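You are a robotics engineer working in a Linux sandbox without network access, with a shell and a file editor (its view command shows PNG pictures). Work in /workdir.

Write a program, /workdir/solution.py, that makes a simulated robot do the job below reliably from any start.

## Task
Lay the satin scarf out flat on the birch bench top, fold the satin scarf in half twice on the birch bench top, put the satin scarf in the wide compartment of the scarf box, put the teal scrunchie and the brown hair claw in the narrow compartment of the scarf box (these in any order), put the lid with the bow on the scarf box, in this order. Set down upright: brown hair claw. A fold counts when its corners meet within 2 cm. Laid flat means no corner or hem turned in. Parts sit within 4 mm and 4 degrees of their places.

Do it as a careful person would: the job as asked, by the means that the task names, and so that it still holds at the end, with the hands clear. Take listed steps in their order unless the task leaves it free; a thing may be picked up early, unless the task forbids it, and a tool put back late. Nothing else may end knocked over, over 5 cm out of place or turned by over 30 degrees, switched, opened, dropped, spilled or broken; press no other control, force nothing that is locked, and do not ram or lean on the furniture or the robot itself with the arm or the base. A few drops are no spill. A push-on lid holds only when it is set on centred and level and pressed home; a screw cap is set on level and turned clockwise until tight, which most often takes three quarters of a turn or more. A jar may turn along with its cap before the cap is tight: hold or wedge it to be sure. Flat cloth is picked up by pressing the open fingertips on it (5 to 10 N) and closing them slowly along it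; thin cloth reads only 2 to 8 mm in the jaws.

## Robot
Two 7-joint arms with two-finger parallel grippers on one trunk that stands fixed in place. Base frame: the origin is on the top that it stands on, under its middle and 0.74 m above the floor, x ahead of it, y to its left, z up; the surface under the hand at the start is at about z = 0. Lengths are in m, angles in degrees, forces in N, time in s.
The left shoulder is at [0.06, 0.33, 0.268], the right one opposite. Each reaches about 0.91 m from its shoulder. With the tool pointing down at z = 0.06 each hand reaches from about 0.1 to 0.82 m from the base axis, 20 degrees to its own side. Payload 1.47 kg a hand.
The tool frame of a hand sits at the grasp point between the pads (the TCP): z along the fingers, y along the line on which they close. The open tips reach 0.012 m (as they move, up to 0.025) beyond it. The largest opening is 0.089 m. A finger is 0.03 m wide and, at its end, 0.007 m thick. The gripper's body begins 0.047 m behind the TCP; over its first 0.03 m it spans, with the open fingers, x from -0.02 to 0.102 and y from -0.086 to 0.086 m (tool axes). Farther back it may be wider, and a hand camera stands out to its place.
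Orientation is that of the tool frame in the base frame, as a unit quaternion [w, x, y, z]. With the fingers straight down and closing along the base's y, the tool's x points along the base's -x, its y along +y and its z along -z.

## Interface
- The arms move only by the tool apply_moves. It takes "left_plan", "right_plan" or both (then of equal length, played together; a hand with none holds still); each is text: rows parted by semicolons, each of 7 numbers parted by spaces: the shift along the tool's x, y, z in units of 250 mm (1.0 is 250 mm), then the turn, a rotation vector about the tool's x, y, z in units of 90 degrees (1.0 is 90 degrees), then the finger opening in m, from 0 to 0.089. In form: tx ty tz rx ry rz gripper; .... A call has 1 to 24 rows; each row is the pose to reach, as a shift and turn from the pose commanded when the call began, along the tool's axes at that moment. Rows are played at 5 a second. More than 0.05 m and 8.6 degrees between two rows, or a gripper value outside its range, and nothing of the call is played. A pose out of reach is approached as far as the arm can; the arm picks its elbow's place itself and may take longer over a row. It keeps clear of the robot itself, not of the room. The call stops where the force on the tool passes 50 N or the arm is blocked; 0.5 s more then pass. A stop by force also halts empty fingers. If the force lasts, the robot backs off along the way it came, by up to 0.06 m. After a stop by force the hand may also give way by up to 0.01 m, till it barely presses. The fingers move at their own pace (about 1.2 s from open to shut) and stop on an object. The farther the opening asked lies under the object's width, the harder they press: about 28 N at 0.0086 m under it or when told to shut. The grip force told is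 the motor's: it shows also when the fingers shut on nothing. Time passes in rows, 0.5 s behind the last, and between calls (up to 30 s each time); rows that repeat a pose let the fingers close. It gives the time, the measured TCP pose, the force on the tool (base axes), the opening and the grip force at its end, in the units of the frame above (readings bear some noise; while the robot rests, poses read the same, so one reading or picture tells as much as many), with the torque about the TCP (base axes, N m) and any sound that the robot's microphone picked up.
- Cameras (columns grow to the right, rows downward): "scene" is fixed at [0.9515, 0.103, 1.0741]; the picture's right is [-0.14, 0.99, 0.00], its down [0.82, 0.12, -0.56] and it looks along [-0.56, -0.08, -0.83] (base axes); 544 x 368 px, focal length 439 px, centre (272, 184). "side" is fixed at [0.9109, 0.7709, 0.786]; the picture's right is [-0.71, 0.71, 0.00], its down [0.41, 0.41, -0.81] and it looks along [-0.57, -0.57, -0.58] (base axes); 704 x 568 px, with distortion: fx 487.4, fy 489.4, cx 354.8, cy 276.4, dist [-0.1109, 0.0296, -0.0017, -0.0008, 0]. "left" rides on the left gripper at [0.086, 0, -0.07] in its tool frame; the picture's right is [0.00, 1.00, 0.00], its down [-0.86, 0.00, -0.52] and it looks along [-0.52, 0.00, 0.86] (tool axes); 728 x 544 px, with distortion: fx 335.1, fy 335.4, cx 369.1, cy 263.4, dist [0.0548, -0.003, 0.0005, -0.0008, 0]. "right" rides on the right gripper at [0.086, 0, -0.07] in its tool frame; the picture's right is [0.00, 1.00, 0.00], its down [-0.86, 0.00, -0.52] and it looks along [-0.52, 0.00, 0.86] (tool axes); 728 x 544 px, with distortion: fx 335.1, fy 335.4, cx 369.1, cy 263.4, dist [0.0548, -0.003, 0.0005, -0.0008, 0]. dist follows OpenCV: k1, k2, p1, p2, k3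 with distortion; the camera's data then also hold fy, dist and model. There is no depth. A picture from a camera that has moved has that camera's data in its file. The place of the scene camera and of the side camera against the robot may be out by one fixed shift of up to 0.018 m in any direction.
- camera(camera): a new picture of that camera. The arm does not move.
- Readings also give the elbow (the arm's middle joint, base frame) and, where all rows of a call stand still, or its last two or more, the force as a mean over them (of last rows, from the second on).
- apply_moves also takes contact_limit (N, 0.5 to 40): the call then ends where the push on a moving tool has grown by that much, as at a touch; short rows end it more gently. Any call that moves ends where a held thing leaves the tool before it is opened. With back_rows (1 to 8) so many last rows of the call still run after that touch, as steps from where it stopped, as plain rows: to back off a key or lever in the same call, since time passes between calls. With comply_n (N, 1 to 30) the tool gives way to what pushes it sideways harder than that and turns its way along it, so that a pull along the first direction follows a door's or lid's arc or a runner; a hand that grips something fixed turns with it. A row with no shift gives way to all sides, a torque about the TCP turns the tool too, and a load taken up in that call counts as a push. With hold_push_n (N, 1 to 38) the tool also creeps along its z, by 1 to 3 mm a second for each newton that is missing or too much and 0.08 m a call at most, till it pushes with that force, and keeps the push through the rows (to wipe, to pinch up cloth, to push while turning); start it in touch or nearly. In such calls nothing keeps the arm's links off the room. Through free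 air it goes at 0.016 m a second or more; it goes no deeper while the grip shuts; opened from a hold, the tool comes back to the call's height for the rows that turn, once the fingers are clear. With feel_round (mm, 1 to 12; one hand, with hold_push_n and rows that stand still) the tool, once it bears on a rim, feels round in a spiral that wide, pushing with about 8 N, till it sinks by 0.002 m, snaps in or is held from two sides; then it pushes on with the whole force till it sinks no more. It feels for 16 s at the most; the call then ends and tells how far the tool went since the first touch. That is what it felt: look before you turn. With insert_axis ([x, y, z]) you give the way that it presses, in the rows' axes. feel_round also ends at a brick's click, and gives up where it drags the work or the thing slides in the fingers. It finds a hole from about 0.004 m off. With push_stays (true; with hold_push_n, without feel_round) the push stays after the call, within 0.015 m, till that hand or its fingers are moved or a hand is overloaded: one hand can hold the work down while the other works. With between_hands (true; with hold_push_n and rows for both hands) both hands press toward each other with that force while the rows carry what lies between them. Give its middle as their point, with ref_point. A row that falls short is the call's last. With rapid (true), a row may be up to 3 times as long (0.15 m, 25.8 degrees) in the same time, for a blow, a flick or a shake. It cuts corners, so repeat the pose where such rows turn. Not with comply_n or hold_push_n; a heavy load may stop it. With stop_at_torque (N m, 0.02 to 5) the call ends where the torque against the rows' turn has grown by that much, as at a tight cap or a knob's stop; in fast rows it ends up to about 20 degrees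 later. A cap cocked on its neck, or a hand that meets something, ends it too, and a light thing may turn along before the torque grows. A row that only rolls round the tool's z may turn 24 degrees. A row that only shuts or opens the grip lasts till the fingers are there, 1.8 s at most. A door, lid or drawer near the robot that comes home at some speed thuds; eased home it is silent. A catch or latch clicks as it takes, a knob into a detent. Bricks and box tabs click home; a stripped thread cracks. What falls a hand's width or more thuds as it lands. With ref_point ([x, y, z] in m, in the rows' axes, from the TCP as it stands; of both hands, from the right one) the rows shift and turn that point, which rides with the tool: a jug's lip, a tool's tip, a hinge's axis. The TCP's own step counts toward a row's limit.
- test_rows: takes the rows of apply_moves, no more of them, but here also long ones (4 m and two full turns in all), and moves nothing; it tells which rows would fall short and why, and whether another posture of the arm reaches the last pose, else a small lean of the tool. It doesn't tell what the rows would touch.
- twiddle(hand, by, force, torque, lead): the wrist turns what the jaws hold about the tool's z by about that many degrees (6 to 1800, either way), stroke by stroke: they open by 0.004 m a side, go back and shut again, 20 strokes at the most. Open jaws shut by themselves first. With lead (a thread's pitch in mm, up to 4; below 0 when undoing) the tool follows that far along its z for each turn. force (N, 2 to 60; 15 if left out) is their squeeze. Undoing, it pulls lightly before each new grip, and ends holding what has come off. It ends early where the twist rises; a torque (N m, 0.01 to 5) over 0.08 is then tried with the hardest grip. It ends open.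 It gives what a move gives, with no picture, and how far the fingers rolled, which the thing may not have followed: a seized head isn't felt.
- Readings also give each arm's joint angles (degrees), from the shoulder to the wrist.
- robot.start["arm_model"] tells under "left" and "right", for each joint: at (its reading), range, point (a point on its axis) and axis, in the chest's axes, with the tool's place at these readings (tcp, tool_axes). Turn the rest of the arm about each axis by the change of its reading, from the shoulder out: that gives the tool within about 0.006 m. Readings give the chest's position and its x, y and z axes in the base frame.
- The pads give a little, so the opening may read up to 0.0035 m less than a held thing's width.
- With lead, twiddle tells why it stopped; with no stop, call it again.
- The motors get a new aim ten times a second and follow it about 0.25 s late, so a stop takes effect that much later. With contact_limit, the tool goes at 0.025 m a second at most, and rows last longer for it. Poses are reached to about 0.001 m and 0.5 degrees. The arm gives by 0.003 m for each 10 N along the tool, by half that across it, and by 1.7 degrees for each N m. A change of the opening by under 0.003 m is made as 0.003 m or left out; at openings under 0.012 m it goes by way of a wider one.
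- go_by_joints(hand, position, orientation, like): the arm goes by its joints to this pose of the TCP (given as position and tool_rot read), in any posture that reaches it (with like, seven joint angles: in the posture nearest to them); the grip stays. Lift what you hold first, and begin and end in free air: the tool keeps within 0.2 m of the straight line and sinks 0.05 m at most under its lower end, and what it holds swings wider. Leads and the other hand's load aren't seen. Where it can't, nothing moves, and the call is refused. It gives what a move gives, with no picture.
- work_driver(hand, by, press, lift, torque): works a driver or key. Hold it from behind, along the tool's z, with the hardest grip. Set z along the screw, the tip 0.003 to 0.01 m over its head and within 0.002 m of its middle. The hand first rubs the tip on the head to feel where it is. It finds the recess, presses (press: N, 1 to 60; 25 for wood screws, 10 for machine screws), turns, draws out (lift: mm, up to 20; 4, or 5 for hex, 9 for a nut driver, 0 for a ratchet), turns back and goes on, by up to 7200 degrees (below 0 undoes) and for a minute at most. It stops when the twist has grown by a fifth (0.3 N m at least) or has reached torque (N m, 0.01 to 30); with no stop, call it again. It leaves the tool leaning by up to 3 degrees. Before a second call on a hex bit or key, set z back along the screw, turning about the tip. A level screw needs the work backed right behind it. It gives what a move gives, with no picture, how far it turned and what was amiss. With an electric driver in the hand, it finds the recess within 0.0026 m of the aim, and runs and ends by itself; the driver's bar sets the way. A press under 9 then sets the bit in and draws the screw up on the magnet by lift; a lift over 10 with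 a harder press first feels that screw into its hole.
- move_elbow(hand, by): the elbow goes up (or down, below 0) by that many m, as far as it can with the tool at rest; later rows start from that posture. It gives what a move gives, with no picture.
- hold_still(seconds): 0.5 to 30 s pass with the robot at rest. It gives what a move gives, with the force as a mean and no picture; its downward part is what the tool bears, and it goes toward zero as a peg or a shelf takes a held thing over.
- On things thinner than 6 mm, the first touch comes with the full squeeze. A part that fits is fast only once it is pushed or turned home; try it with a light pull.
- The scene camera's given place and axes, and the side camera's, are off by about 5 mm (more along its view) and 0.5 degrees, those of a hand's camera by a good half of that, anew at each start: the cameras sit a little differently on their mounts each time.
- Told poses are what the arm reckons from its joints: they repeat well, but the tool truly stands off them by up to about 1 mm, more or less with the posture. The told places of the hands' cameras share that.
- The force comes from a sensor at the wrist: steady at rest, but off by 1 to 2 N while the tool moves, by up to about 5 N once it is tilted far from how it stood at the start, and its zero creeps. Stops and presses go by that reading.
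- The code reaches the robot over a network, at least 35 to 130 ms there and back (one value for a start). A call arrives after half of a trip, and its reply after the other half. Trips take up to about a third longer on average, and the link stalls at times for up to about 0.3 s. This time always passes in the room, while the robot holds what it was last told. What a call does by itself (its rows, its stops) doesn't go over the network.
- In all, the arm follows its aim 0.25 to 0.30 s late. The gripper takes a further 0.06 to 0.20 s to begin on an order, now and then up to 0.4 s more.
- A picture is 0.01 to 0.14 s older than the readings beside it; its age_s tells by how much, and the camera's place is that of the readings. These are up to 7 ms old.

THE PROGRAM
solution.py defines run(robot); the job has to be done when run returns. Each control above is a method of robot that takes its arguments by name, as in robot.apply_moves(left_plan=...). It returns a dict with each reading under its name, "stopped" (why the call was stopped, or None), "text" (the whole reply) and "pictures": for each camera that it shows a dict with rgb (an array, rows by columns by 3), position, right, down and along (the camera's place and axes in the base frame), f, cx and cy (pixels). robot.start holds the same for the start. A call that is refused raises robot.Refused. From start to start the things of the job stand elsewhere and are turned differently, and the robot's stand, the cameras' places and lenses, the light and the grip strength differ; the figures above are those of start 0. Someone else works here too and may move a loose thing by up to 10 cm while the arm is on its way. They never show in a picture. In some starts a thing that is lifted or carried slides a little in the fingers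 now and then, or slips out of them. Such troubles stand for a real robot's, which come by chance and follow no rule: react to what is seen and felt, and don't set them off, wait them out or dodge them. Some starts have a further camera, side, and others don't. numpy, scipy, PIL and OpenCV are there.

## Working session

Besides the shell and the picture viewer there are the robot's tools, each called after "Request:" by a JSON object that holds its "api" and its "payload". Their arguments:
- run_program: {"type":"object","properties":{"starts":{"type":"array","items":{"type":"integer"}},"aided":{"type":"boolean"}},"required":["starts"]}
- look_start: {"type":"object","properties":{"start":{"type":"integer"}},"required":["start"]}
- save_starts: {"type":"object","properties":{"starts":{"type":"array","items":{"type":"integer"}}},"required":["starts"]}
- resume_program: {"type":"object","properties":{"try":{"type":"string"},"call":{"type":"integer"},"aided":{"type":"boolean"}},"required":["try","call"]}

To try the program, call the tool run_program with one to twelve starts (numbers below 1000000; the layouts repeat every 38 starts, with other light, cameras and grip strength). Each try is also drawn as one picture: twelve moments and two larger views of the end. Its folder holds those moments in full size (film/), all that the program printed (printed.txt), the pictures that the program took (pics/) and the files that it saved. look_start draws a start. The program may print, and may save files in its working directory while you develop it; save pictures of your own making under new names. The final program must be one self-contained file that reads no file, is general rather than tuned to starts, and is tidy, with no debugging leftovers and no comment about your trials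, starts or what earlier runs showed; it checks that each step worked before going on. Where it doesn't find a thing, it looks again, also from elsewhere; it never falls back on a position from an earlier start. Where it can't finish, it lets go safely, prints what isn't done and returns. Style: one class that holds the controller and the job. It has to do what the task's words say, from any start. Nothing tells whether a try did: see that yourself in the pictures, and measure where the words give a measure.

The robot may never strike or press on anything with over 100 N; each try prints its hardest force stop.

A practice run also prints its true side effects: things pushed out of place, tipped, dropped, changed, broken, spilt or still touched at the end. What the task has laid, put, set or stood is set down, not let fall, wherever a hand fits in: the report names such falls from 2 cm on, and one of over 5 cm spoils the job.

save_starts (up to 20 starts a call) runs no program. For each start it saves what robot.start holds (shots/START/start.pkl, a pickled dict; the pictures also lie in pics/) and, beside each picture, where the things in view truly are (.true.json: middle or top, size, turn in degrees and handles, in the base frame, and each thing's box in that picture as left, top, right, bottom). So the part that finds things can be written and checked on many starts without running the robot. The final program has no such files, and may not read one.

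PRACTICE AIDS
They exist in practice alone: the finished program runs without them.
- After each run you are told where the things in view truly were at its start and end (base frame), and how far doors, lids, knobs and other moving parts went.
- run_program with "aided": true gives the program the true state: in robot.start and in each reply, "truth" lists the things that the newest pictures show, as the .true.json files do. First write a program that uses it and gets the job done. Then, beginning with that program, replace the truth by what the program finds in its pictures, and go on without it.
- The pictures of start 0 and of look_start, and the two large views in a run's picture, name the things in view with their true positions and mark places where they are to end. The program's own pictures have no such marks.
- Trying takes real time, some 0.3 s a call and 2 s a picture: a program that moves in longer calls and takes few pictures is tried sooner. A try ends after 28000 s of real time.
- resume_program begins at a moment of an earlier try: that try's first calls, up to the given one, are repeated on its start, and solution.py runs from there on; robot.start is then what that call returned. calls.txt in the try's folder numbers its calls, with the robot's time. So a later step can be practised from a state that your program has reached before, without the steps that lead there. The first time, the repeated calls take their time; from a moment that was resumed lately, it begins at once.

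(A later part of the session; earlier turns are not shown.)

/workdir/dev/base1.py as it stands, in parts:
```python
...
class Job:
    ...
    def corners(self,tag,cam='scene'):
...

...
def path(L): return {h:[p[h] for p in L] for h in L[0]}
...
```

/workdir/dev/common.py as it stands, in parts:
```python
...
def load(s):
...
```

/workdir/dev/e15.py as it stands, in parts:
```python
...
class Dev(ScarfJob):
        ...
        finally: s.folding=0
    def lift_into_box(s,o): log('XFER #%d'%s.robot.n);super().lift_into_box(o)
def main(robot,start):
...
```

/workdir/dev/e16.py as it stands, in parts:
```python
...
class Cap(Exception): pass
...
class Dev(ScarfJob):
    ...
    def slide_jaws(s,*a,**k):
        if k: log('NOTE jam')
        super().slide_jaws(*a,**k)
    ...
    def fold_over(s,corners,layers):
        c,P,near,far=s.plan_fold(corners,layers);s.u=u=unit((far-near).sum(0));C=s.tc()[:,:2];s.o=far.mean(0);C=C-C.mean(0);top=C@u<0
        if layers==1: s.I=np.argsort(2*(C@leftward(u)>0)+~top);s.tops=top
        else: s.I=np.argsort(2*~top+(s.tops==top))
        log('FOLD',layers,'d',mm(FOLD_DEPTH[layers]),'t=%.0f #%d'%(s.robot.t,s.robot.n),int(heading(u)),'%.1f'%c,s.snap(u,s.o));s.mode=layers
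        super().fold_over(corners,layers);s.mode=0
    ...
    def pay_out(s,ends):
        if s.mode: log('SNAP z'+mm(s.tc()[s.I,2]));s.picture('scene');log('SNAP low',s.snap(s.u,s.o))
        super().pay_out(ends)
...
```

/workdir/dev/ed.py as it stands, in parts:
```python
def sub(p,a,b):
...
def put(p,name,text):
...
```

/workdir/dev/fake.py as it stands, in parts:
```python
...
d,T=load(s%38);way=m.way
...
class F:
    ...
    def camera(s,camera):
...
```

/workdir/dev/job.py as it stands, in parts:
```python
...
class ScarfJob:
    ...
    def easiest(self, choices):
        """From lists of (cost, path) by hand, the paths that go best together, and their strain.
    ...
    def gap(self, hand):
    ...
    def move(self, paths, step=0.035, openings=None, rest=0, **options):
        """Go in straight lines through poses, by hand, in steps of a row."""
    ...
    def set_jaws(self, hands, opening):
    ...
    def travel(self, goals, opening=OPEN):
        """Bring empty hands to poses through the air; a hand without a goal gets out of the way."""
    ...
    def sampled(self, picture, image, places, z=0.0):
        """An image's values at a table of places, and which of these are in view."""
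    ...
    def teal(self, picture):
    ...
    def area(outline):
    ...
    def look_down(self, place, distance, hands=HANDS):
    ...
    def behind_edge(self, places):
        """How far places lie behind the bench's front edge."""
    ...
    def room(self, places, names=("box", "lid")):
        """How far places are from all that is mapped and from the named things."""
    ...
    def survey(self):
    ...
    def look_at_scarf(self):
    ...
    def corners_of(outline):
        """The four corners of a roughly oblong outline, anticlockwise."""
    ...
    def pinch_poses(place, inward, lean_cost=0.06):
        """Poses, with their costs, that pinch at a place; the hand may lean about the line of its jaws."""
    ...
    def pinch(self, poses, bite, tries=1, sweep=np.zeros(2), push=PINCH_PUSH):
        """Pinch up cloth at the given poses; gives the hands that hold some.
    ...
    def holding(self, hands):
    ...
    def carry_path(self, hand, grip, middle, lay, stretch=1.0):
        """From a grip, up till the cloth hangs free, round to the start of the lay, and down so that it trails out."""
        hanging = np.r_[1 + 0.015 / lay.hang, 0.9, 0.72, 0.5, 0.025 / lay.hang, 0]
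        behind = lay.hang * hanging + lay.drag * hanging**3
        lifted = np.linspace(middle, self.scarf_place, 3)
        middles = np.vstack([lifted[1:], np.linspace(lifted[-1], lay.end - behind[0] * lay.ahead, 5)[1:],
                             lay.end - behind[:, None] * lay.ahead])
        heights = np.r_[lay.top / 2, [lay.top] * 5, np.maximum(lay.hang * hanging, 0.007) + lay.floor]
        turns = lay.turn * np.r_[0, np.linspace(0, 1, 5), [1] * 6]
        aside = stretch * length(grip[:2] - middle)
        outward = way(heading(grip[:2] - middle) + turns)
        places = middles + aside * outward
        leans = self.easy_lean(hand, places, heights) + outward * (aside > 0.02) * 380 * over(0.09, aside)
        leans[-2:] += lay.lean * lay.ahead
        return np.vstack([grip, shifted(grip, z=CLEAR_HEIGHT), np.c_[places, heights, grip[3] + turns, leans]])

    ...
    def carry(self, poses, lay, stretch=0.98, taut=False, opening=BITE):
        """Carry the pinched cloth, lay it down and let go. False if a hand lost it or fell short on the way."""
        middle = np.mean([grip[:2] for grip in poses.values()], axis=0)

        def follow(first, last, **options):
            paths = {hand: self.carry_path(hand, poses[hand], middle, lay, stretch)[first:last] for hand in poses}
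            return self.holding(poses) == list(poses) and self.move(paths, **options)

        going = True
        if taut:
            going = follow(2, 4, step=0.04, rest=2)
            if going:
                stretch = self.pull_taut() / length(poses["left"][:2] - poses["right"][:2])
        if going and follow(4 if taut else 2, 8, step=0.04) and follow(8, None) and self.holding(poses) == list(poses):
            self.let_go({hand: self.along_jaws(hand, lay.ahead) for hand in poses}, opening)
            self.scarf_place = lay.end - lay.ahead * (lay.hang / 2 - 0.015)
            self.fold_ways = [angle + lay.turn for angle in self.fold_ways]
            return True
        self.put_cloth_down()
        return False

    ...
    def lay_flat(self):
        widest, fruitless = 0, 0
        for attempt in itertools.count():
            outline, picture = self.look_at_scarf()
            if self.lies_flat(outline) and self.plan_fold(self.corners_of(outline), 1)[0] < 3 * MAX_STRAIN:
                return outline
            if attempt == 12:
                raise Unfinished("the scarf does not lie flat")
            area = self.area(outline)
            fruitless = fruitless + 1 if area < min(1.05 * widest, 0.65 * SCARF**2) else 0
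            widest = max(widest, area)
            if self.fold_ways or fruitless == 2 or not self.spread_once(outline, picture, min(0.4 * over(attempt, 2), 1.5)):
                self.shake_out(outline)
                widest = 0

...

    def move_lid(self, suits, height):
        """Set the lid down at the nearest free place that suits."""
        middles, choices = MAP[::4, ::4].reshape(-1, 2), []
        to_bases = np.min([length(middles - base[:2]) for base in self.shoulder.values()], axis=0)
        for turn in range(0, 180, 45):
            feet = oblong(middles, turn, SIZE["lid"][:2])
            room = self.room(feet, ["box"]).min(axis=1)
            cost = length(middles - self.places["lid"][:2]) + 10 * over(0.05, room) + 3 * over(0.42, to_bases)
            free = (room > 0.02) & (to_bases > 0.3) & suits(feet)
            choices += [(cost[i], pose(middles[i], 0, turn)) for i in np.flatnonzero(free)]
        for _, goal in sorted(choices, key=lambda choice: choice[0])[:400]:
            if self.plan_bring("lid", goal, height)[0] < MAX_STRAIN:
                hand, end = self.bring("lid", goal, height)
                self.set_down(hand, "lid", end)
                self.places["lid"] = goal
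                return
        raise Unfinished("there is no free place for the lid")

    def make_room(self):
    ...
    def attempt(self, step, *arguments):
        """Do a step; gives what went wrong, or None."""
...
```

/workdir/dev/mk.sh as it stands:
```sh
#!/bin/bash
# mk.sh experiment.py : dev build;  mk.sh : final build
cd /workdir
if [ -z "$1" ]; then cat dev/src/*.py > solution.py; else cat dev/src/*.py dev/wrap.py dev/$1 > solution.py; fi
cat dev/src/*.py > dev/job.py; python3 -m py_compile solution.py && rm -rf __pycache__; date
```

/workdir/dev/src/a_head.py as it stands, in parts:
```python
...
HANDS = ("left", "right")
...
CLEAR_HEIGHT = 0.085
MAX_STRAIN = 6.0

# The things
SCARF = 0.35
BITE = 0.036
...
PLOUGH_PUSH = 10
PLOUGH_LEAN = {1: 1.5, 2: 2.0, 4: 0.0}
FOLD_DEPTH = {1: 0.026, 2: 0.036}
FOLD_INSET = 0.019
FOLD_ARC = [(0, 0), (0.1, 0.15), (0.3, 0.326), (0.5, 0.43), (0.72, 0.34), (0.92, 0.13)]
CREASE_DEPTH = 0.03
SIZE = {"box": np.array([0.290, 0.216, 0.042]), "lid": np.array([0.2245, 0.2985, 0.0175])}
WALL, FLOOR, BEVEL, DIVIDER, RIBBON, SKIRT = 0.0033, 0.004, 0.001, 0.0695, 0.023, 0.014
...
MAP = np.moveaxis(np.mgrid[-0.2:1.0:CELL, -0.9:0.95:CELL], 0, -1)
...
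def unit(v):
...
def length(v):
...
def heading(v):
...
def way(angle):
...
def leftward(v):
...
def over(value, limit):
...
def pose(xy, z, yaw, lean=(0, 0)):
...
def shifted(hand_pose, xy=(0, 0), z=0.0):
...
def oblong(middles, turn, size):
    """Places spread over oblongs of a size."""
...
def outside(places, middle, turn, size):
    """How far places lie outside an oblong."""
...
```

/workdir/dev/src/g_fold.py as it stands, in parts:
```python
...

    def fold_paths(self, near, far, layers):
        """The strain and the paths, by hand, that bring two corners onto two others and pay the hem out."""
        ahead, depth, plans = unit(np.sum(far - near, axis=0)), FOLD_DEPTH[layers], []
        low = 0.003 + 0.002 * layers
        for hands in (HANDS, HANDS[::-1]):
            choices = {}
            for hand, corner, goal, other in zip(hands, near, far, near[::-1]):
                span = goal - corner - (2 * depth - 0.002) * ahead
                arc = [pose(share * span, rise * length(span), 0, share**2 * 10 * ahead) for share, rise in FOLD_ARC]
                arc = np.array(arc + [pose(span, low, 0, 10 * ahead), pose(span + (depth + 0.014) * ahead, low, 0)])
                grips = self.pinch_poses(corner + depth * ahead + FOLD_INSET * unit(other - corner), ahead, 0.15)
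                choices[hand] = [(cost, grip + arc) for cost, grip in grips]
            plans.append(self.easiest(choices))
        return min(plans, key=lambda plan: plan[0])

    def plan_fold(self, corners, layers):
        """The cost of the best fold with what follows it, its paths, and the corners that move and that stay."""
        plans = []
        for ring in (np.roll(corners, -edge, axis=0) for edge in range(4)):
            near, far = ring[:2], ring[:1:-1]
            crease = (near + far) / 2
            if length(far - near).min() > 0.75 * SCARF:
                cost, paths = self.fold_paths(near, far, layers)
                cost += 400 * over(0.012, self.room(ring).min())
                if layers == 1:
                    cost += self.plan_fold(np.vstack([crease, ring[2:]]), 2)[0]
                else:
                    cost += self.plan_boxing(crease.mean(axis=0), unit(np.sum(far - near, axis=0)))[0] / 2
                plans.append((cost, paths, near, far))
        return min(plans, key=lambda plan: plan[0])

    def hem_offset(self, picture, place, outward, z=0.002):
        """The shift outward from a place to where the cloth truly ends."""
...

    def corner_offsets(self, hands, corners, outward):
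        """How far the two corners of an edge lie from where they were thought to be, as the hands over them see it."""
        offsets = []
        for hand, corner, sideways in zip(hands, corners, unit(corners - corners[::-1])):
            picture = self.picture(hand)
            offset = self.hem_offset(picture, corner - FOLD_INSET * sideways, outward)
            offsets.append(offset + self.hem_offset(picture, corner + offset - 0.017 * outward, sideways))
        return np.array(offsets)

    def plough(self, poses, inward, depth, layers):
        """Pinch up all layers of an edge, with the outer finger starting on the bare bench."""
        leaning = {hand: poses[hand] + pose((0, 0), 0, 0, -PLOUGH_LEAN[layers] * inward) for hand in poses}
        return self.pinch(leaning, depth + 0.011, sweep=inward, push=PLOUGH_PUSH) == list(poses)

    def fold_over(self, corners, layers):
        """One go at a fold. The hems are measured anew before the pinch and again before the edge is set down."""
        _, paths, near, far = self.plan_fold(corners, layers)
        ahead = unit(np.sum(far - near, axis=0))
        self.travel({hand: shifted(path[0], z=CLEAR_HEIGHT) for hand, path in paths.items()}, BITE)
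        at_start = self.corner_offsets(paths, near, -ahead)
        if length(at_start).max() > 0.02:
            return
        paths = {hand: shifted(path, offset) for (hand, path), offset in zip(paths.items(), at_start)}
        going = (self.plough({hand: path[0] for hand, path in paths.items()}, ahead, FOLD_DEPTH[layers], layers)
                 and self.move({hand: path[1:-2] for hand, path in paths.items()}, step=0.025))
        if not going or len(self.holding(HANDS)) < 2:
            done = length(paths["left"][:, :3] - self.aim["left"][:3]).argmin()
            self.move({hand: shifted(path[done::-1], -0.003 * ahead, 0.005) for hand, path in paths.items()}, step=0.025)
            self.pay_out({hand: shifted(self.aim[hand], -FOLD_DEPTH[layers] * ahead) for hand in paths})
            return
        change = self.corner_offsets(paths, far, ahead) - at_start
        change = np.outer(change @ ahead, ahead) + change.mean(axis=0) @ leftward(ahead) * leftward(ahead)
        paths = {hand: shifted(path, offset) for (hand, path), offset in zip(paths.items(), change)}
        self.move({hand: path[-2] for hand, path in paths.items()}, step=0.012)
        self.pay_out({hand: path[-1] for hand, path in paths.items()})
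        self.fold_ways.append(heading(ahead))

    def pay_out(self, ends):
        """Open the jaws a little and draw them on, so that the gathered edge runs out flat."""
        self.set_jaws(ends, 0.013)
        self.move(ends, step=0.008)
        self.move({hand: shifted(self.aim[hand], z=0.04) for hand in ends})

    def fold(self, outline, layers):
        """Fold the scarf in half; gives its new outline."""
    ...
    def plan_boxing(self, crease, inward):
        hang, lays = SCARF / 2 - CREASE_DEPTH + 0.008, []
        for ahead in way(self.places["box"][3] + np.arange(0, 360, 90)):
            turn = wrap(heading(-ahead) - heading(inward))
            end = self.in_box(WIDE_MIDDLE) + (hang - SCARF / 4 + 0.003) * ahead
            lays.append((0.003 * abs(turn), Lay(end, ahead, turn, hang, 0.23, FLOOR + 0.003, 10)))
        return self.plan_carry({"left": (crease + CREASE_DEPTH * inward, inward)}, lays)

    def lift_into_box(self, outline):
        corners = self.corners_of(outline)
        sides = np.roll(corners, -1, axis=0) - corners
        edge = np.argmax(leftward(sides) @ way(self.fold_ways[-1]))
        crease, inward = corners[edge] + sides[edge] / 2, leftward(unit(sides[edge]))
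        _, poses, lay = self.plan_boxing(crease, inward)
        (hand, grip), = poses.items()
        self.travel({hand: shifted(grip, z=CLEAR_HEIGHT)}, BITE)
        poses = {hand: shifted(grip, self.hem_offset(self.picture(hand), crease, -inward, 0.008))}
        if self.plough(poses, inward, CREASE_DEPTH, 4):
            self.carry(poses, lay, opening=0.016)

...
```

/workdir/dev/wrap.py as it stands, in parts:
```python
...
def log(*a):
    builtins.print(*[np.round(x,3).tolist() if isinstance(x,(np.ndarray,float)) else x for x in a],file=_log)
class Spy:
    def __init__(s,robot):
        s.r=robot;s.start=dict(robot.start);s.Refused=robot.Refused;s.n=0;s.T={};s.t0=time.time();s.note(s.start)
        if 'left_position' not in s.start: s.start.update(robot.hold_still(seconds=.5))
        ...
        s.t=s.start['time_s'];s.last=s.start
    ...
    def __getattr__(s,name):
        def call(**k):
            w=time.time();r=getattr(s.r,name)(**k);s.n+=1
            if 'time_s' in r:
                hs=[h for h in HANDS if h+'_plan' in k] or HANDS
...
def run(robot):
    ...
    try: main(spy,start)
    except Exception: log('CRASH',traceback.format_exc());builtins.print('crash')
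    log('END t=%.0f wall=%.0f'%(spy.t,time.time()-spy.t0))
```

View /workdir/dev/m.png

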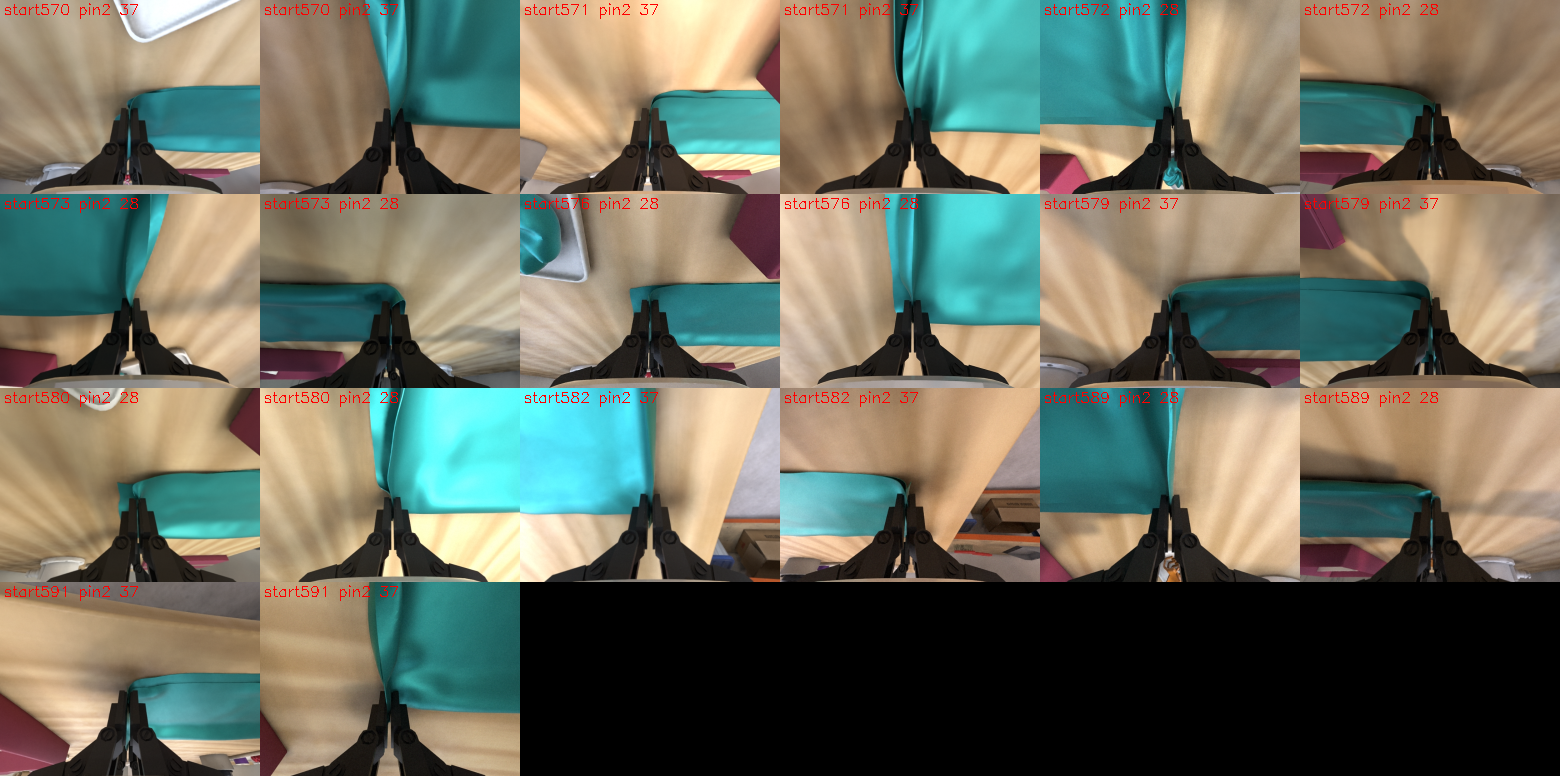

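```bash
cd /workdir/dev; grep -h "^END" ../runs/023*/log.txt ../runs/024*/log.txt | tr '\n' ' '; cat ed.py; cp -r src src_024; python3 - <<'E'
from ed import *
sub('a_head','''PLOUGH_LEAN = {1: 1.5, 2: 2.0, 4: 0.0}
FOLD_DEPTH = {1: 0.026, 2: 0.036}
FOLD_INSET = 0.019
FOLD_ARC = [(0, 0), (0.1, 0.15), (0.3, 0.326), (0.5, 0.43), (0.72, 0.34), (0.92, 0.13)]
CREASE_DEPTH = 0.03
''','''PLOUGH_LEAN = {1: 1.5, 2: 2.5, 4: 0.5}
PLOUGH_DEPTH = {1: 0.034, 2: 0.04, 4: 0.028}
FOLD_INSET = 0.019
FOLD_ARC = [(0, 0), (0.1, 0.15), (0.5, 0.54), (0.58, 0.48), (0.75, 0.305), (0.92, 0.12)]
PAY_OUT_OPENING = 0.028
''')
sub('a_head','MAX_STRAIN = 6.0\n','MAX_STRAIN = 6.0\nPATIENCE = 850\n')
put('g_fold','fold_paths','''    def fold_paths(self, near, far, layers):
        """The strain and the paths, by hand, that bring two corners onto two others and pay the hem out."""
        ahead, depth, plans = unit(np.sum(far - near, axis=0)), PLOUGH_DEPTH[layers], []
        low = 0.004 + 0.003 * layers
        for hands in (HANDS, HANDS[::-1]):
            choices = {}
            for hand, corner, goal, other in zip(hands, near, far, near[::-1]):
                span = goal - corner - (2 * depth - 0.006) * ahead
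                arc = [pose(share * span, rise * length(span), 0, share**2 * 10 * ahead) for share, rise in FOLD_ARC]
                arc += [pose(span, low, 0, 10 * ahead), pose(span + (depth + 0.008) * ahead, low + 0.002, 0)]
                grips = self.pinch_poses(corner + depth * ahead + FOLD_INSET * unit(other - corner), ahead, 0.15)
                choices[hand] = [(cost, grip + arc) for cost, grip in grips]
            plans.append(self.easiest(choices))
        return min(plans, key=lambda plan: plan[0])
''')
sub('g_fold','''cost += 400 * over(0.012, self.room(ring).min())''','''cost += 400 * over(0.012, self.room(ring).min()) + 40 * over(0.09, self.behind_edge(far).min())''')
sub('g_fold','''                plans.append((cost, paths, near, far))
        return min(plans, key=lambda plan: plan[0])''','''                plans.append((cost, paths, near, far))
        return min(plans, key=lambda plan: plan[0], default=(np.inf, None, None, None))''')
put('g_fold','corner_offsets','''    def corner_offsets(self, hands, corners, outward, inset):
        """How far the two corners of an edge lie from where they were thought to be, as the hands over them see it."""
        offsets = []
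        for hand, corner, sideways in zip(hands, corners, unit(corners - corners[::-1])):
            picture = self.picture(hand)
            offset = self.hem_offset(picture, corner - inset * sideways, outward)
            offsets.append(offset + self.hem_offset(picture, corner + offset - 0.017 * outward, sideways))
        return np.array(offsets)

    def cloth_lies_at(self, hand, place):
        picture = self.picture(hand)
        return self.sampled(picture, self.teal(picture), oblong([place], 0, 0.012), 0.002)[0].mean() > 0.4
''')
put('g_fold','plough','''    def plough(self, poses, inward, layers):
        """Pinch up all layers of an edge, with the outer finger starting on the bare bench."""
        leaning = {hand: poses[hand] + pose((0, 0), 0, 0, -PLOUGH_LEAN[layers] * inward) for hand in poses}
        return self.pinch(leaning, PLOUGH_DEPTH[layers] + 0.011, sweep=inward, push=PLOUGH_PUSH) == list(poses)
''')
put('g_fold','fold_over','''    def fold_over(self, corners, layers):
        """One go at a fold. The hems are measured anew before the pinch and at the top of the arc."""
        def follow(first, last, **options):
            return self.move({hand: path[first:last] for hand, path in paths.items()}, **options)

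        def moved(offsets):
            return {hand: shifted(path, offset) for (hand, path), offset in zip(paths.items(), offsets)}

        _, paths, near, far = self.plan_fold(corners, layers)
        ahead = unit(np.sum(far - near, axis=0))
        self.travel({hand: shifted(path[0], z=CLEAR_HEIGHT) for hand, path in paths.items()}, BITE)
        at_start = self.corner_offsets(paths, near, -ahead, FOLD_INSET)
        if length(at_start).max() > 0.02:
            return
        paths = moved(at_start)
        if not (self.plough({hand: path[0] for hand, path in paths.items()}, ahead, layers) and follow(1, 2, step=0.02)
                and not any(self.cloth_lies_at(hand, path[0, :2] - 0.018 * ahead) for hand, path in paths.items())
                and follow(2, 3, step=0.025) and len(self.holding(HANDS)) == 2):
            done = length(paths["left"][:, :3] - self.aim["left"][:3]).argmin()
            self.move({hand: shifted(path[done::-1], -0.006 * ahead, 0.008) for hand, path in paths.items()}, step=0.025)
            self.pay_out({hand: shifted(self.aim[hand], -(PLOUGH_DEPTH[layers] + 0.008) * ahead) for hand in paths})
            return
        change = np.clip(self.corner_offsets(paths, far, ahead, 0.045), -0.012, 0.012) - at_start
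        paths = moved(np.outer(change @ ahead, ahead) + change.mean(axis=0) @ leftward(ahead) * leftward(ahead))
        follow(3, -2, step=0.02)
        follow(-2, -1, step=0.012, contact_limit=10)
        self.pay_out({hand: path[-1] for hand, path in paths.items()})
        self.fold_ways.append(heading(ahead))
''')
put('g_fold','pay_out','''    def pay_out(self, ends):
        """Open the jaws and draw them on, so that the rear finger lays the gathered edge flat."""
        self.set_jaws(ends, PAY_OUT_OPENING / 2)
        self.move(ends, step=0.008, openings={hand: PAY_OUT_OPENING for hand in ends})
        self.move({hand: shifted(self.aim[hand], z=0.04) for hand in ends}, step=0.02)
''')
s=open('src/g_fold.py').read()
s=s.replace('self.plough(poses, inward, CREASE_DEPTH, 4)','self.plough(poses, inward, 4)').replace('CREASE_DEPTH','PLOUGH_DEPTH[4]').replace('opening=0.016','opening=0.02')
open('src/g_fold.py','w').write(s)
sub('f_cloth','0.025 / lay.hang, 0]','0.045 / lay.hang, 0]')
sub('f_cloth','''and follow(8, None) and self.holding(poses) == list(poses):
''','''and follow(8, -1) and self.holding(poses) == list(poses):
            follow(-1, None, contact_limit=10)
''')
sub('f_cloth','''            outline, picture = self.look_at_scarf()
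            if self.lies_flat''','''            outline, picture = self.look_at_scarf()
            if self.work_area_taken(picture):
                self.make_room()
                outline, picture = self.look_at_scarf()
            if self.lies_flat''')
sub('f_cloth','if attempt == 12:','if attempt == 12 or self.state["time_s"] > PATIENCE:')
sub('h_job','''    def move_lid(self''','''    def work_area_taken(self, picture):
        maroon = self.sampled(picture, self.maroon(picture), MAP, 0.015)[0]
        return maroon[outside(MAP, self.work_place, self.work_turn, (SCARF, SCARF)) < 0.015].sum() > 20

    def move_lid(self''')
E
cat fake.py | head -60
```

```text
END t=467 wall=2477 END t=436 wall=2477 END t=550 wall=2999 END t=445 wall=2032 END t=457 wall=2409 END t=446 wall=2362 END t=447 wall=2446 END t=465 wall=2421 END t=441 wall=2081 END t=458 wall=2527 END t=517 wall=2865 END t=463 wall=2241 END t=338 wall=2035 END t=225 wall=1222 END t=214 wall=1367 END t=265 wall=1751 END t=193 wall=1052 END t=224 wall=1419 END t=282 wall=1778 END t=297 wall=1944 END t=183 wall=1166 END t=311 wall=1907 END t=304 wall=1806 def sub(p,a,b):
    s=open('/workdir/dev/src/'+p).read();assert s.count(a)==1,(p,a,s.count(a));open('/workdir/dev/src/'+p,'w').write(s.replace(a,b))
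def put(p,name,text):
    "replace a method"
    import re
    s=open('/workdir/dev/src/'+p).read();m=re.search(r'(    @staticmethod\n)?    def %s\(.*?(?=\n    def |\n    @|\n    # ----|\n\ndef |\Z)'%name,s,re.S)
    open('/workdir/dev/src/'+p,'w').write(s[:m.start()]+(text.strip('\n')+'\n'+('\n' if m.end()==len(s) else '')+s[m.end():] if text else s[m.end()+1:]))
# kinematic stand-in with a crude renderer: catches exceptions before a real run
import sys,os,re,types
from common import *
from scipy.spatial.transform import Rotation as R
import importlib.util
s=int(sys.argv[1]);os.system('rm -rf /tmp/999_start%d'%s);os.makedirs('/tmp/999_start%d'%s);os.chdir('/tmp/999_start%d'%s)
sp=importlib.util.spec_from_file_location('sol','/workdir/solution.py');m=importlib.util.module_from_spec(sp);sys.dont_write_bytecode=True;sp.loader.exec_module(m)
d,T=load(s%38);way=m.way
def rect(c,yaw,a,b,z): return np.c_[m.oblong(np.array(c[:2]),yaw,(a,b))[[0,42,48,6]],[z]*4]
class F:
    Refused=type('Refused',(Exception,),{})
    def __init__(s): s.start=dict(d,truth=list(T.values()));s.st={k:v for k,v in d.items() if k!='pictures'};s.C=np.array(T['satin scarf']['corners'])[:,:2];s.held={};s.stage=0;s.j=m.ScarfJob(s);s.p0=None
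    def tip(s,h): q=R.from_quat(s.st[h+'_tool_rot'],scalar_first=True);return s.st[h+'_position']+q.apply([0,0,.026]),m.heading(q.apply([0,1,0]))
    def move_elbow(s,**k): return s.st
    hold_still=move_elbow
    def apply_moves(s,**k):
        st=dict(s.st,stopped=None,text='');old={h:s.tip(h) for h in m.HANDS};shut={}
        for h in m.HANDS:
            if h+'_plan' in k:
                rows=np.array([[float(x) for x in r.split()] for r in k[h+'_plan'].split(';')]);assert len(rows)<=24
                z=np.vstack([np.zeros(7),rows]);f=3 if k.get('rapid') else 1;rr=R.from_rotvec(z[:,3:6]*np.pi/2)
                a=np.linalg.norm(np.diff(z[:,:3],axis=0),axis=1).max()*.25;b=np.degrees((rr[:-1].inv()*rr[1:]).magnitude().max())
                assert a<=.05*f and b<=8.6*f,(a,b)
                q=R.from_quat(st[h+'_tool_rot'],scalar_first=True);st[h+'_position']=list(st[h+'_position']+q.apply(rows[-1,:3]*.25));st[h+'_tool_rot']=list((q*rr[-1]).as_quat(scalar_first=True))
                st[h+'_finger_gap']=rows[-1,6];n=len(rows);shut[h]=rows[-1,6]==0;st[h+'_elbow']=[.06,.33*m.SIDE[h],.56]
                J=list(st[h+'_joint angles']);sh=np.array([.06,.33*m.SIDE[h]])
                dy=np.degrees((q*rr[1:]*(q*rr[:-1]).inv()).as_rotvec()[:,2].sum())-(m.heading(np.array(st[h+'_position'][:2])-sh)-m.heading(np.array(s.st[h+'_position'][:2])-sh))
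                J[6]+=m.SIDE[h]*dy;st[h+'_joint angles']=J
        st['time_s']+=.2*n+.6;s.st=st;cloth=[h for h in s.held if s.held[h]=='cloth']
        for h in shut:
            p,y=s.tip(h)
            if not shut[h]: s.held.pop(h,0);continue
            if h not in s.held: s.held[h]=next((n for n in('scarf box lid','brown hair claw','teal scrunchie') if m.length(p[:2]-T[n]['centre'][:2])<.012),'cloth');s.p0=np.mean([s.tip(x)[0][:2] for x in shut],0)
            elif s.held[h]!='cloth': t=T[s.held[h]];t['centre']=list(t['centre']+p-old[h][0]);t['yaw']=t.get('yaw',0)+y-old[h][1]
            st[h+'_finger_gap']=.003 if s.held[h] in('cloth','teal scrunchie') else .024
        s.top=max([getattr(s,'top',0)]+[s.tip(h)[0][2] for h in s.held]) if cloth else 0
        if cloth and not s.held and s.top>.03 and not(s.stage==3 and st['time_s']<float(os.environ.get('HOLD',0))):
            J=m.JOB[0];u=m.unit(np.mean([s.tip(x)[0][:2] for x in cloth],0)-s.p0);s.stage+=1
            if s.stage==1: s.C=rect(J.work_place,J.work_turn+2,.35,.35,0)[:,:2]
            elif s.stage<4: s.C=rect(J.work_place,m.heading(J.u),.175,.35/(s.stage-1),0)[:,:2]
            elif s.stage>4: s.stage=1;s.C=rect(J.work_place,J.work_turn+2,.35,.35,0)[:,:2]
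            else: w=T['wide compartment of the scarf box'];s.C=rect(w['top'],w['yaw'],.175,.175,0)[:,:2]
            T["satin scarf"]["own_corners"]=np.c_[s.C[[[0,1,2,3],[0,0,3,3],[0]*4][min(s.stage-1,2)]],[0]*4].tolist()
        return st
    def camera(s,camera):
        p=dict(d['pictures'][camera])
        if camera in m.HANDS:
            q=R.from_quat(s.st[camera+'_tool_rot'],scalar_first=True);p.update(position=list(s.st[camera+'_position']+q.apply([.086,0,-.07])),right=list(q.apply([0,1,0])),down=list(q.apply([-.857,0,-.515])),along=list(q.apply([-.515,0,.857])),camera=camera)
            im=np.full(p['rgb'].shape,128,np.uint8)
            def poly(P,c):
                P=np.vstack([np.linspace(a,b,30) for a,b in zip(P,np.roll(P,-1,0))]);cv2.fillPoly(im,[np.int32(np.clip(s.j.to_pixels(p,P[:,:2],P[:,2]),-3e4,3e4)*16)],c,cv2.LINE_8,4)
            def walls(t,a,b,z0,z1):
                A,B=rect(t['centre'],t['yaw'],a,b,z0),rect(t['centre'],t['yaw'],a,b,z1)
                for i in range(4): poly(np.array([A[i-1],A[i],B[i],B[i-1]]),(150,70,100))
            b=T['birch bench top']
            for c in m.oblong(np.array(b['top'][:2]),b['yaw'],np.array(b['size'])*6/7):
                if (np.r_[c,0]-p['position'])@p['along']>-.02: poly(rect(c,b['yaw'],b['size'][0]/7,b['size'][1]/7,0),(210,185,145))
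            b=T['scarf box'];poly(rect(b['centre'],b['yaw'],.21,.284,.004),(230,228,225));walls(b,.216,.29,.003,.041);walls(b,.21,.284,.004,.041);walls(b,.213,.287,.004,.041)
            n=T['narrow compartment of the scarf box'];c=np.array(b['centre'][:2]);c=c+(n['top'][:2]-c)*.0695/.106
            for z in np.arange(.004,.037,.002):poly(rect(c,n['yaw'],.21,.002,z),(220,218,215))Traceback (most recent call last):
  File "<stdin>", line 2, in <module>
  File "/workdir/dev/ed.py", line 2, in sub
    s=open('/workdir/dev/src/'+p).read();assert s.count(a)==1,(p,a,s.count(a));open('/workdir/dev/src/'+p,'w').write(s.replace(a,b))
      ~~~~^^^^^^^^^^^^^^^^^^^^^^^
FileNotFoundError: [Errno 2] No such file or directory: '/workdir/dev/src/a_head'
```

```bash
cd /workdir/dev; sed -i "s#'/workdir/dev/src/'+p#'/workdir/dev/src/'+p.split('.')[0]+'.py'#g" ed.py; python3 - <<'E'
from ed import *
sub('a_head','''PLOUGH_LEAN = {1: 1.5, 2: 2.0, 4: 0.0}
FOLD_DEPTH = {1: 0.026, 2: 0.036}
FOLD_INSET = 0.019
FOLD_ARC = [(0, 0), (0.1, 0.15), (0.3, 0.326), (0.5, 0.43), (0.72, 0.34), (0.92, 0.13)]
CREASE_DEPTH = 0.03
''','''PLOUGH_LEAN = {1: 1.5, 2: 2.5, 4: 0.5}
PLOUGH_DEPTH = {1: 0.034, 2: 0.04, 4: 0.028}
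FOLD_INSET = 0.019
FOLD_ARC = [(0, 0), (0.1, 0.15), (0.5, 0.54), (0.58, 0.48), (0.75, 0.305), (0.92, 0.12)]
PAY_OUT_OPENING = 0.028
''')
sub('a_head','MAX_STRAIN = 6.0\n','MAX_STRAIN = 6.0\nPATIENCE = 850\n')
sub('g_fold','FOLD_DEPTH[layers], []\n        low = 0.003 + 0.002 * layers','PLOUGH_DEPTH[layers], []\n        low = 0.004 + 0.003 * layers')
sub('g_fold','(2 * depth - 0.002)','(2 * depth - 0.006)')
sub('g_fold','arc = np.array(arc + [pose(span, low, 0, 10 * ahead), pose(span + (depth + 0.014) * ahead, low, 0)])','arc += [pose(span, low, 0, 10 * ahead), pose(span + (depth + 0.008) * ahead, low + 0.002, 0)]')
sub('g_fold','''self.room(ring).min())''','''self.room(ring).min()) + 40 * over(0.09, self.behind_edge(far).min())''')
sub('g_fold','''near, far))
        return min(plans, key=lambda plan: plan[0])''','''near, far))
        return min(plans, key=lambda plan: plan[0], default=(np.inf, None, None, None))''')
sub('g_fold','hands, corners, outward):','hands, corners, outward, inset):')
sub('g_fold','corner - FOLD_INSET * sideways','corner - inset * sideways')
sub('g_fold','''    def plough(self, poses, inward, depth, layers):''','''    def cloth_lies_at(self, hand, place):
        picture = self.picture(hand)
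        return self.sampled(picture, self.teal(picture), oblong([place], 0, 0.012), 0.002)[0].mean() > 0.4

    def plough(self, poses, inward, layers):''')
sub('g_fold','leaning, depth + 0.011','leaning, PLOUGH_DEPTH[layers] + 0.011')
put('g_fold','fold_over','''    def fold_over(self, corners, layers):
        """One go at a fold. The hems are measured anew before the pinch and at the top of the arc."""
        def follow(first, last, **options):
            return self.move({hand: path[first:last] for hand, path in paths.items()}, **options)

        def moved(offsets):
            return {hand: shifted(path, offset) for (hand, path), offset in zip(paths.items(), offsets)}

        _, paths, near, far = self.plan_fold(corners, layers)
        ahead = unit(np.sum(far - near, axis=0))
        self.travel({hand: shifted(path[0], z=CLEAR_HEIGHT) for hand, path in paths.items()}, BITE)
        at_start = self.corner_offsets(paths, near, -ahead, FOLD_INSET)
        if length(at_start).max() > 0.02:
            return
        paths = moved(at_start)
        if not (self.plough({hand: path[0] for hand, path in paths.items()}, ahead, layers) and follow(1, 2, step=0.02)
                and not any(self.cloth_lies_at(hand, path[0, :2] - 0.018 * ahead) for hand, path in paths.items())
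                and follow(2, 3, step=0.025) and len(self.holding(HANDS)) == 2):
            done = length(paths["left"][:, :3] - self.aim["left"][:3]).argmin()
            self.move({hand: shifted(path[done::-1], -0.006 * ahead, 0.008) for hand, path in paths.items()}, step=0.025)
            self.pay_out({hand: shifted(self.aim[hand], -(PLOUGH_DEPTH[layers] + 0.008) * ahead) for hand in paths})
            return
        change = np.clip(self.corner_offsets(paths, far, ahead, 0.045), -0.012, 0.012) - at_start
        paths = moved(np.outer(change @ ahead, ahead) + change.mean(axis=0) @ leftward(ahead) * leftward(ahead))
        follow(3, -2, step=0.02)
        follow(-2, -1, step=0.012, contact_limit=10)
        self.pay_out({hand: path[-1] for hand, path in paths.items()})
        self.fold_ways.append(heading(ahead))
''')
put('g_fold','pay_out','''    def pay_out(self, ends):
        """Open the jaws and draw them on, so that the rear finger lays the gathered edge flat."""
        self.set_jaws(ends, PAY_OUT_OPENING / 2)
        self.move(ends, step=0.008, openings={hand: PAY_OUT_OPENING for hand in ends})
        self.move({hand: shifted(self.aim[hand], z=0.04) for hand in ends}, step=0.02)
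''')
s=open('src/g_fold.py').read()
s=s.replace('self.plough(poses, inward, CREASE_DEPTH, 4)','self.plough(poses, inward, 4)').replace('CREASE_DEPTH','PLOUGH_DEPTH[4]').replace('opening=0.016','opening=0.02')
open('src/g_fold.py','w').write(s)
sub('f_cloth','0.025 / lay.hang, 0]','0.045 / lay.hang, 0]')
sub('f_cloth','''and follow(8, None) and self.holding(poses) == list(poses):
''','''and follow(8, -1) and self.holding(poses) == list(poses):
            follow(-1, None, contact_limit=10)
''')
sub('f_cloth','''            outline, picture = self.look_at_scarf()
            if self.lies_flat''','''            outline, picture = self.look_at_scarf()
            if self.work_area_taken(picture):
                self.make_room()
                outline, picture = self.look_at_scarf()
            if self.lies_flat''')
sub('f_cloth','if attempt == 12:','if attempt == 12 or self.state["time_s"] > PATIENCE:')
sub('h_job','''    def move_lid(self''','''    def work_area_taken(self, picture):
        maroon = self.sampled(picture, self.maroon(picture), MAP, 0.015)[0]
        return maroon[outside(MAP, self.work_place, self.work_turn, (SCARF, SCARF)) < 0.015].sum() > 20

    def move_lid(self''')
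s=open('wrap.py').read()
s=s.replace("class Spy:","WALL=2500\nclass Cap(BaseException): pass\nclass Spy:").replace("        def call(**k):\n","        def call(**k):\n            if time.time()-s.t0>WALL: raise Cap\n").replace("    def camera(s,camera):\n","    def camera(s,camera):\n        if time.time()-s.t0>WALL+60: raise Cap\n").replace("    except Exception: log","    except Cap: log('NOTE cap')\n    except Exception: log")
open('wrap.py','w').write(s)
E
cat > e17.py <<'E'


JOB=[];WALL=2400
def mm(v): return str(np.int32(np.round(np.array(v)*1e3)).tolist()).replace(',','')
class Dev(ScarfJob):
    mode=0
    def tc(s): return np.array(s.robot.T['satin scarf']['own_corners'])
    def errs(s): return np.sort([length(a-b) for a,b in itertools.combinations(s.tc(),2)])
    def snap(s,u,o=None):
        C=s.tc()[s.I,:2];C=C-(C.mean(0) if o is None else o);return mm(C@u)+mm(C@leftward(u))
    def lies_flat(s,o):
        log('flat?',round(s.area(o)/.1225,2));r=super().lies_flat(o)
        if time.time()-s.robot.t0>WALL-(200 if r else 380) or s.robot.t>800: raise Cap
        return r
    def make_room(s): log('NOTE room');super().make_room()
    def shake_out(s,o): super().shake_out(o);log('SHAKE')
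    def slide_jaws(s,*a,**k):
        if k: log('NOTE jam')
        super().slide_jaws(*a,**k)
    def cloth_lies_at(s,h,p):
        r=super().cloth_lies_at(h,p);log('TAG',s.robot.n,'left%d'%s.mode,r)
        if r: log('NOTE behind','z'+mm(s.tc()[s.I,2]))
        return r and 'FAKE' not in os.environ
    def corner_offsets(s,h,c,o,i):
        r=super().corner_offsets(h,c,o,i);log('OFF','o'+mm(r@s.u)+mm(r@leftward(s.u)),s.snap(s.u,s.o) if i>.03 else '');return r
    def fold_over(s,corners,layers):
        s.dz=DZ[(s.k+layers*s.k2)%3];FOLD_ARC[2:5]=[(.5,.54+s.dz),(.58,.48+s.dz),(.75,.305+.6*s.dz)]
        c,P,near,far=s.plan_fold(corners,layers);s.u=u=unit((far-near).sum(0));C=s.tc()[:,:2];s.o=far.mean(0);C=C-C.mean(0);top=C@u<0
        if layers==1: s.I=np.argsort(2*(C@leftward(u)>0)+~top);s.tops=top
        else: s.I=np.argsort(2*~top+(s.tops==top))
        log('FOLD',layers,'dz',s.dz,'t=%.0f #%d'%(s.robot.t,s.robot.n),int(heading(u)),'%.1f'%c,s.snap(u,s.o));s.mode=layers
        s.plan_fold=lambda *a:(c,P,near,far)
        try: super().fold_over(corners,layers)
        finally: s.mode=0;del s.plan_fold
    def plough(s,poses,inward,layers):
        r=super().plough(poses,inward,layers);log('HELD',*['%.1f'%(s.gap(h)*1e3) for h in poses])
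        if layers==4: s.picture('left');log('TAG',s.robot.n,'pin4')
        return r
    def pay_out(s,ends):
        s.picture('left');log('TAG',s.robot.n,'low%d'%s.mode);log('SNAP low',s.snap(s.u,s.o))
        super().pay_out(ends)
    def lift_into_box(s,o):
        log('XFER #%d'%s.robot.n,s.snap(s.u));super().lift_into_box(o);s.u=way(s.fold_ways[-1]);s.o=None
    def is_folded(s,o,n):
        r=super().is_folded(o,n);c=s.corners_of(o);e=s.errs()[[1,5][n-1]];name='box' if s.o is None else 'fold%d'%n
        log('ERR',r,mm(e),mm(length(c-np.roll(c,1,0))),round(s.area(o)*2**n/.1225,2),s.snap(s.u,s.o))
        log('TAG',s.robot.n,'over_'+name,mm(e))
        if r and len(s.fold_ways)==n:
            k=c[np.argsort(-c@way(s.fold_ways).sum(0))[:3-n]].mean(0)
            s.look_down((k+c.mean(0))/2,.27 if n==1 else .22);log('TAG',s.robot.n,name,mm(e),*np.int32(s.fold_ways))
        return e<.045 or 'FAKE' in os.environ
DZ=(-.025,0,.025)
def main(robot,start):
    j=Dev(robot);JOB.append(j);j.k=start//38;j.k2=1
    j.survey()
    for _ in range(3):
        if j.attempt(j.make_room) is None: break
    for _ in range(3):
        e=j.attempt(j.box_scarf);log('STEP',e,'t=%.0f'%robot.t);j.k+=1
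        if e: j.attempt(j.release)
E
./mk.sh e17.py; FAKE=1 timeout 250 python3 fake.py 3 | tail -5; grep -vE "^ +(#|pic)|^TAG" /tmp/999_start3/log.txt | cut -c1-150 | head -32; tail -3 /tmp/999_start3/log.txt | cut -c1-200
```

```text
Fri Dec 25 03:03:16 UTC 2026
CRASH Traceback (most recent call last):   File "/workdir/solution.py", line 1409, in run     try: main(spy,start)          ~~~~^^^^^^^^^^^   File "/workdir/solution.py", line 1467, in main     j.survey()     ~~~~~~~~^^   File "/workdir/solution.py", line 688, in survey     self.locate(name)     ~~~~~~~~~~~^^^^^^   File "/workdir/solution.py", line 632, in locate     raise Unfinished(f"the {name} is nowhere to be seen") sol.Unfinished: the box is nowhere to be seen  END t=43 wall=8 
crash
   ! 2 
   ! 4 
   ! 6 
   ! 8 
   ! 10 
   ! 12 
   ! 14 
   ! 16 
   ! 18 
   ! 20 
   ! 22 
   ! 24 
   ! 26 
   ! 28 
   ! 30 
   ! 32 
   ! 34 
   ! 36 
   ! 38 
   ! 40 
   ! 42 
   ! 44 
   ! 46 
   ! 48 
CRASH Traceback (most recent call last):
  File "/workdir/solution.py", line 1409, in run
    try: main(spy,start)
         ~~~~^^^^^^^^^^^
  File "/workdir/solution.py", line 1467, in main
    j.survey()
    ~~~~~~~~^^
  File "/workdir/solution.py", line 688, in survey
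sol.Unfinished: the box is nowhere to be seen

END t=43 wall=8
```

```bash
cd /workdir/dev; for s in 0 24; do (FAKE=1 timeout 250 python3 fake.py $s | tail -1 | cut -c1-100) & done; wait; grep -vE "^ +(#|pic|!)|^TAG" /tmp/999_start0/log.txt | cut -c1-130 | head -24; for s in 0 24; do grep -E "^(STEP|END|CRASH|\w+Error)" /tmp/999_start$s/log.txt | cut -c1-200; done
```

```text
crash
crash
CRASH Traceback (most recent call last):
  File "/workdir/solution.py", line 1409, in run
    try: main(spy,start)
         ~~~~^^^^^^^^^^^
  File "/workdir/solution.py", line 1467, in main
    j.survey()
    ~~~~~~~~^^
  File "/workdir/solution.py", line 688, in survey
    self.locate(name)
    ~~~~~~~~~~~^^^^^^
  File "/workdir/solution.py", line 632, in locate
    raise Unfinished(f"the {name} is nowhere to be seen")
sol.Unfinished: the box is nowhere to be seen

END t=43 wall=9
CRASH Traceback (most recent call last):
END t=43 wall=9
CRASH Traceback (most recent call last):
END t=43 wall=8
```

```bash
cd /workdir/dev; sed -i 's/WALL/MAXWALL/g' wrap.py e17.py; ./mk.sh e17.py; for s in 0 24; do (FAKE=1 timeout 250 python3 fake.py $s | tail -1 | cut -c1-100) & done; wait; grep -vE "^ +(#|pic|!)|^TAG" /tmp/999_start0/log.txt | cut -c1-130 | head -20; for s in 0 24; do grep -E "^(STEP|END|CRASH|\w+Error)" /tmp/999_start$s/log.txt | cut -c1-200; done
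```

```text
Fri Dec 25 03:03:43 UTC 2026
NOTE room NOTE room NOTE room NOTE room STEP there is no free place for the lid t=23 NOTE room STEP 
NOTE room flat? 0.28 flat? 1.0 FOLD 1 dz 0 t=62 #48 91 8.6 [-350 0 -351 -1][-175 -175 175 175] NOTE 
NOTE room
flat? 0.28
flat? 1.0
FOLD 1 dz 0 t=62 #48 91 8.6 [-350 0 -351 -1][-175 -175 175 175]
OFF o[-1 1][0 0] 
HELD 3.0 3.0
NOTE behind z[0 0 0 0]
NOTE behind z[0 0 0 0]
OFF o[-1 -2][1 0] [-350 0 -351 -1][-175 -175 175 175]
SNAP low [-350 0 -351 -1][-175 -175 175 175]
ERR True 0 [176 351 174 350] 1.0 [-263 -263 -263 -263][-175 175 -175 175]
FOLD 2 dz 0.025 t=89 #73 1 7.7 [-351 -351 -1 -1][-87 -87 -87 -87]
OFF o[0 0][1 0] 
HELD 3.0 3.0
NOTE behind z[0 0 0 0]
NOTE behind z[0 0 0 0]
OFF o[-2 -2][0 2] [-351 -351 -1 -1][-87 -87 -87 -87]
SNAP low [-351 -351 -1 -1][-87 -87 -87 -87]
ERR True 0 [176 178 177 176] 1.0 [-263 -263 -263 -263][-87 -87 -87 -87]
XFER #99 [0 0 0 0][0 0 0 0]
STEP None t=142
STEP None t=249
STEP None t=356
END t=356 wall=11
STEP there is no free place for the lid t=23
STEP there is no free place for the lid t=31
STEP there is no free place for the lid t=39
END t=42 wall=5
```

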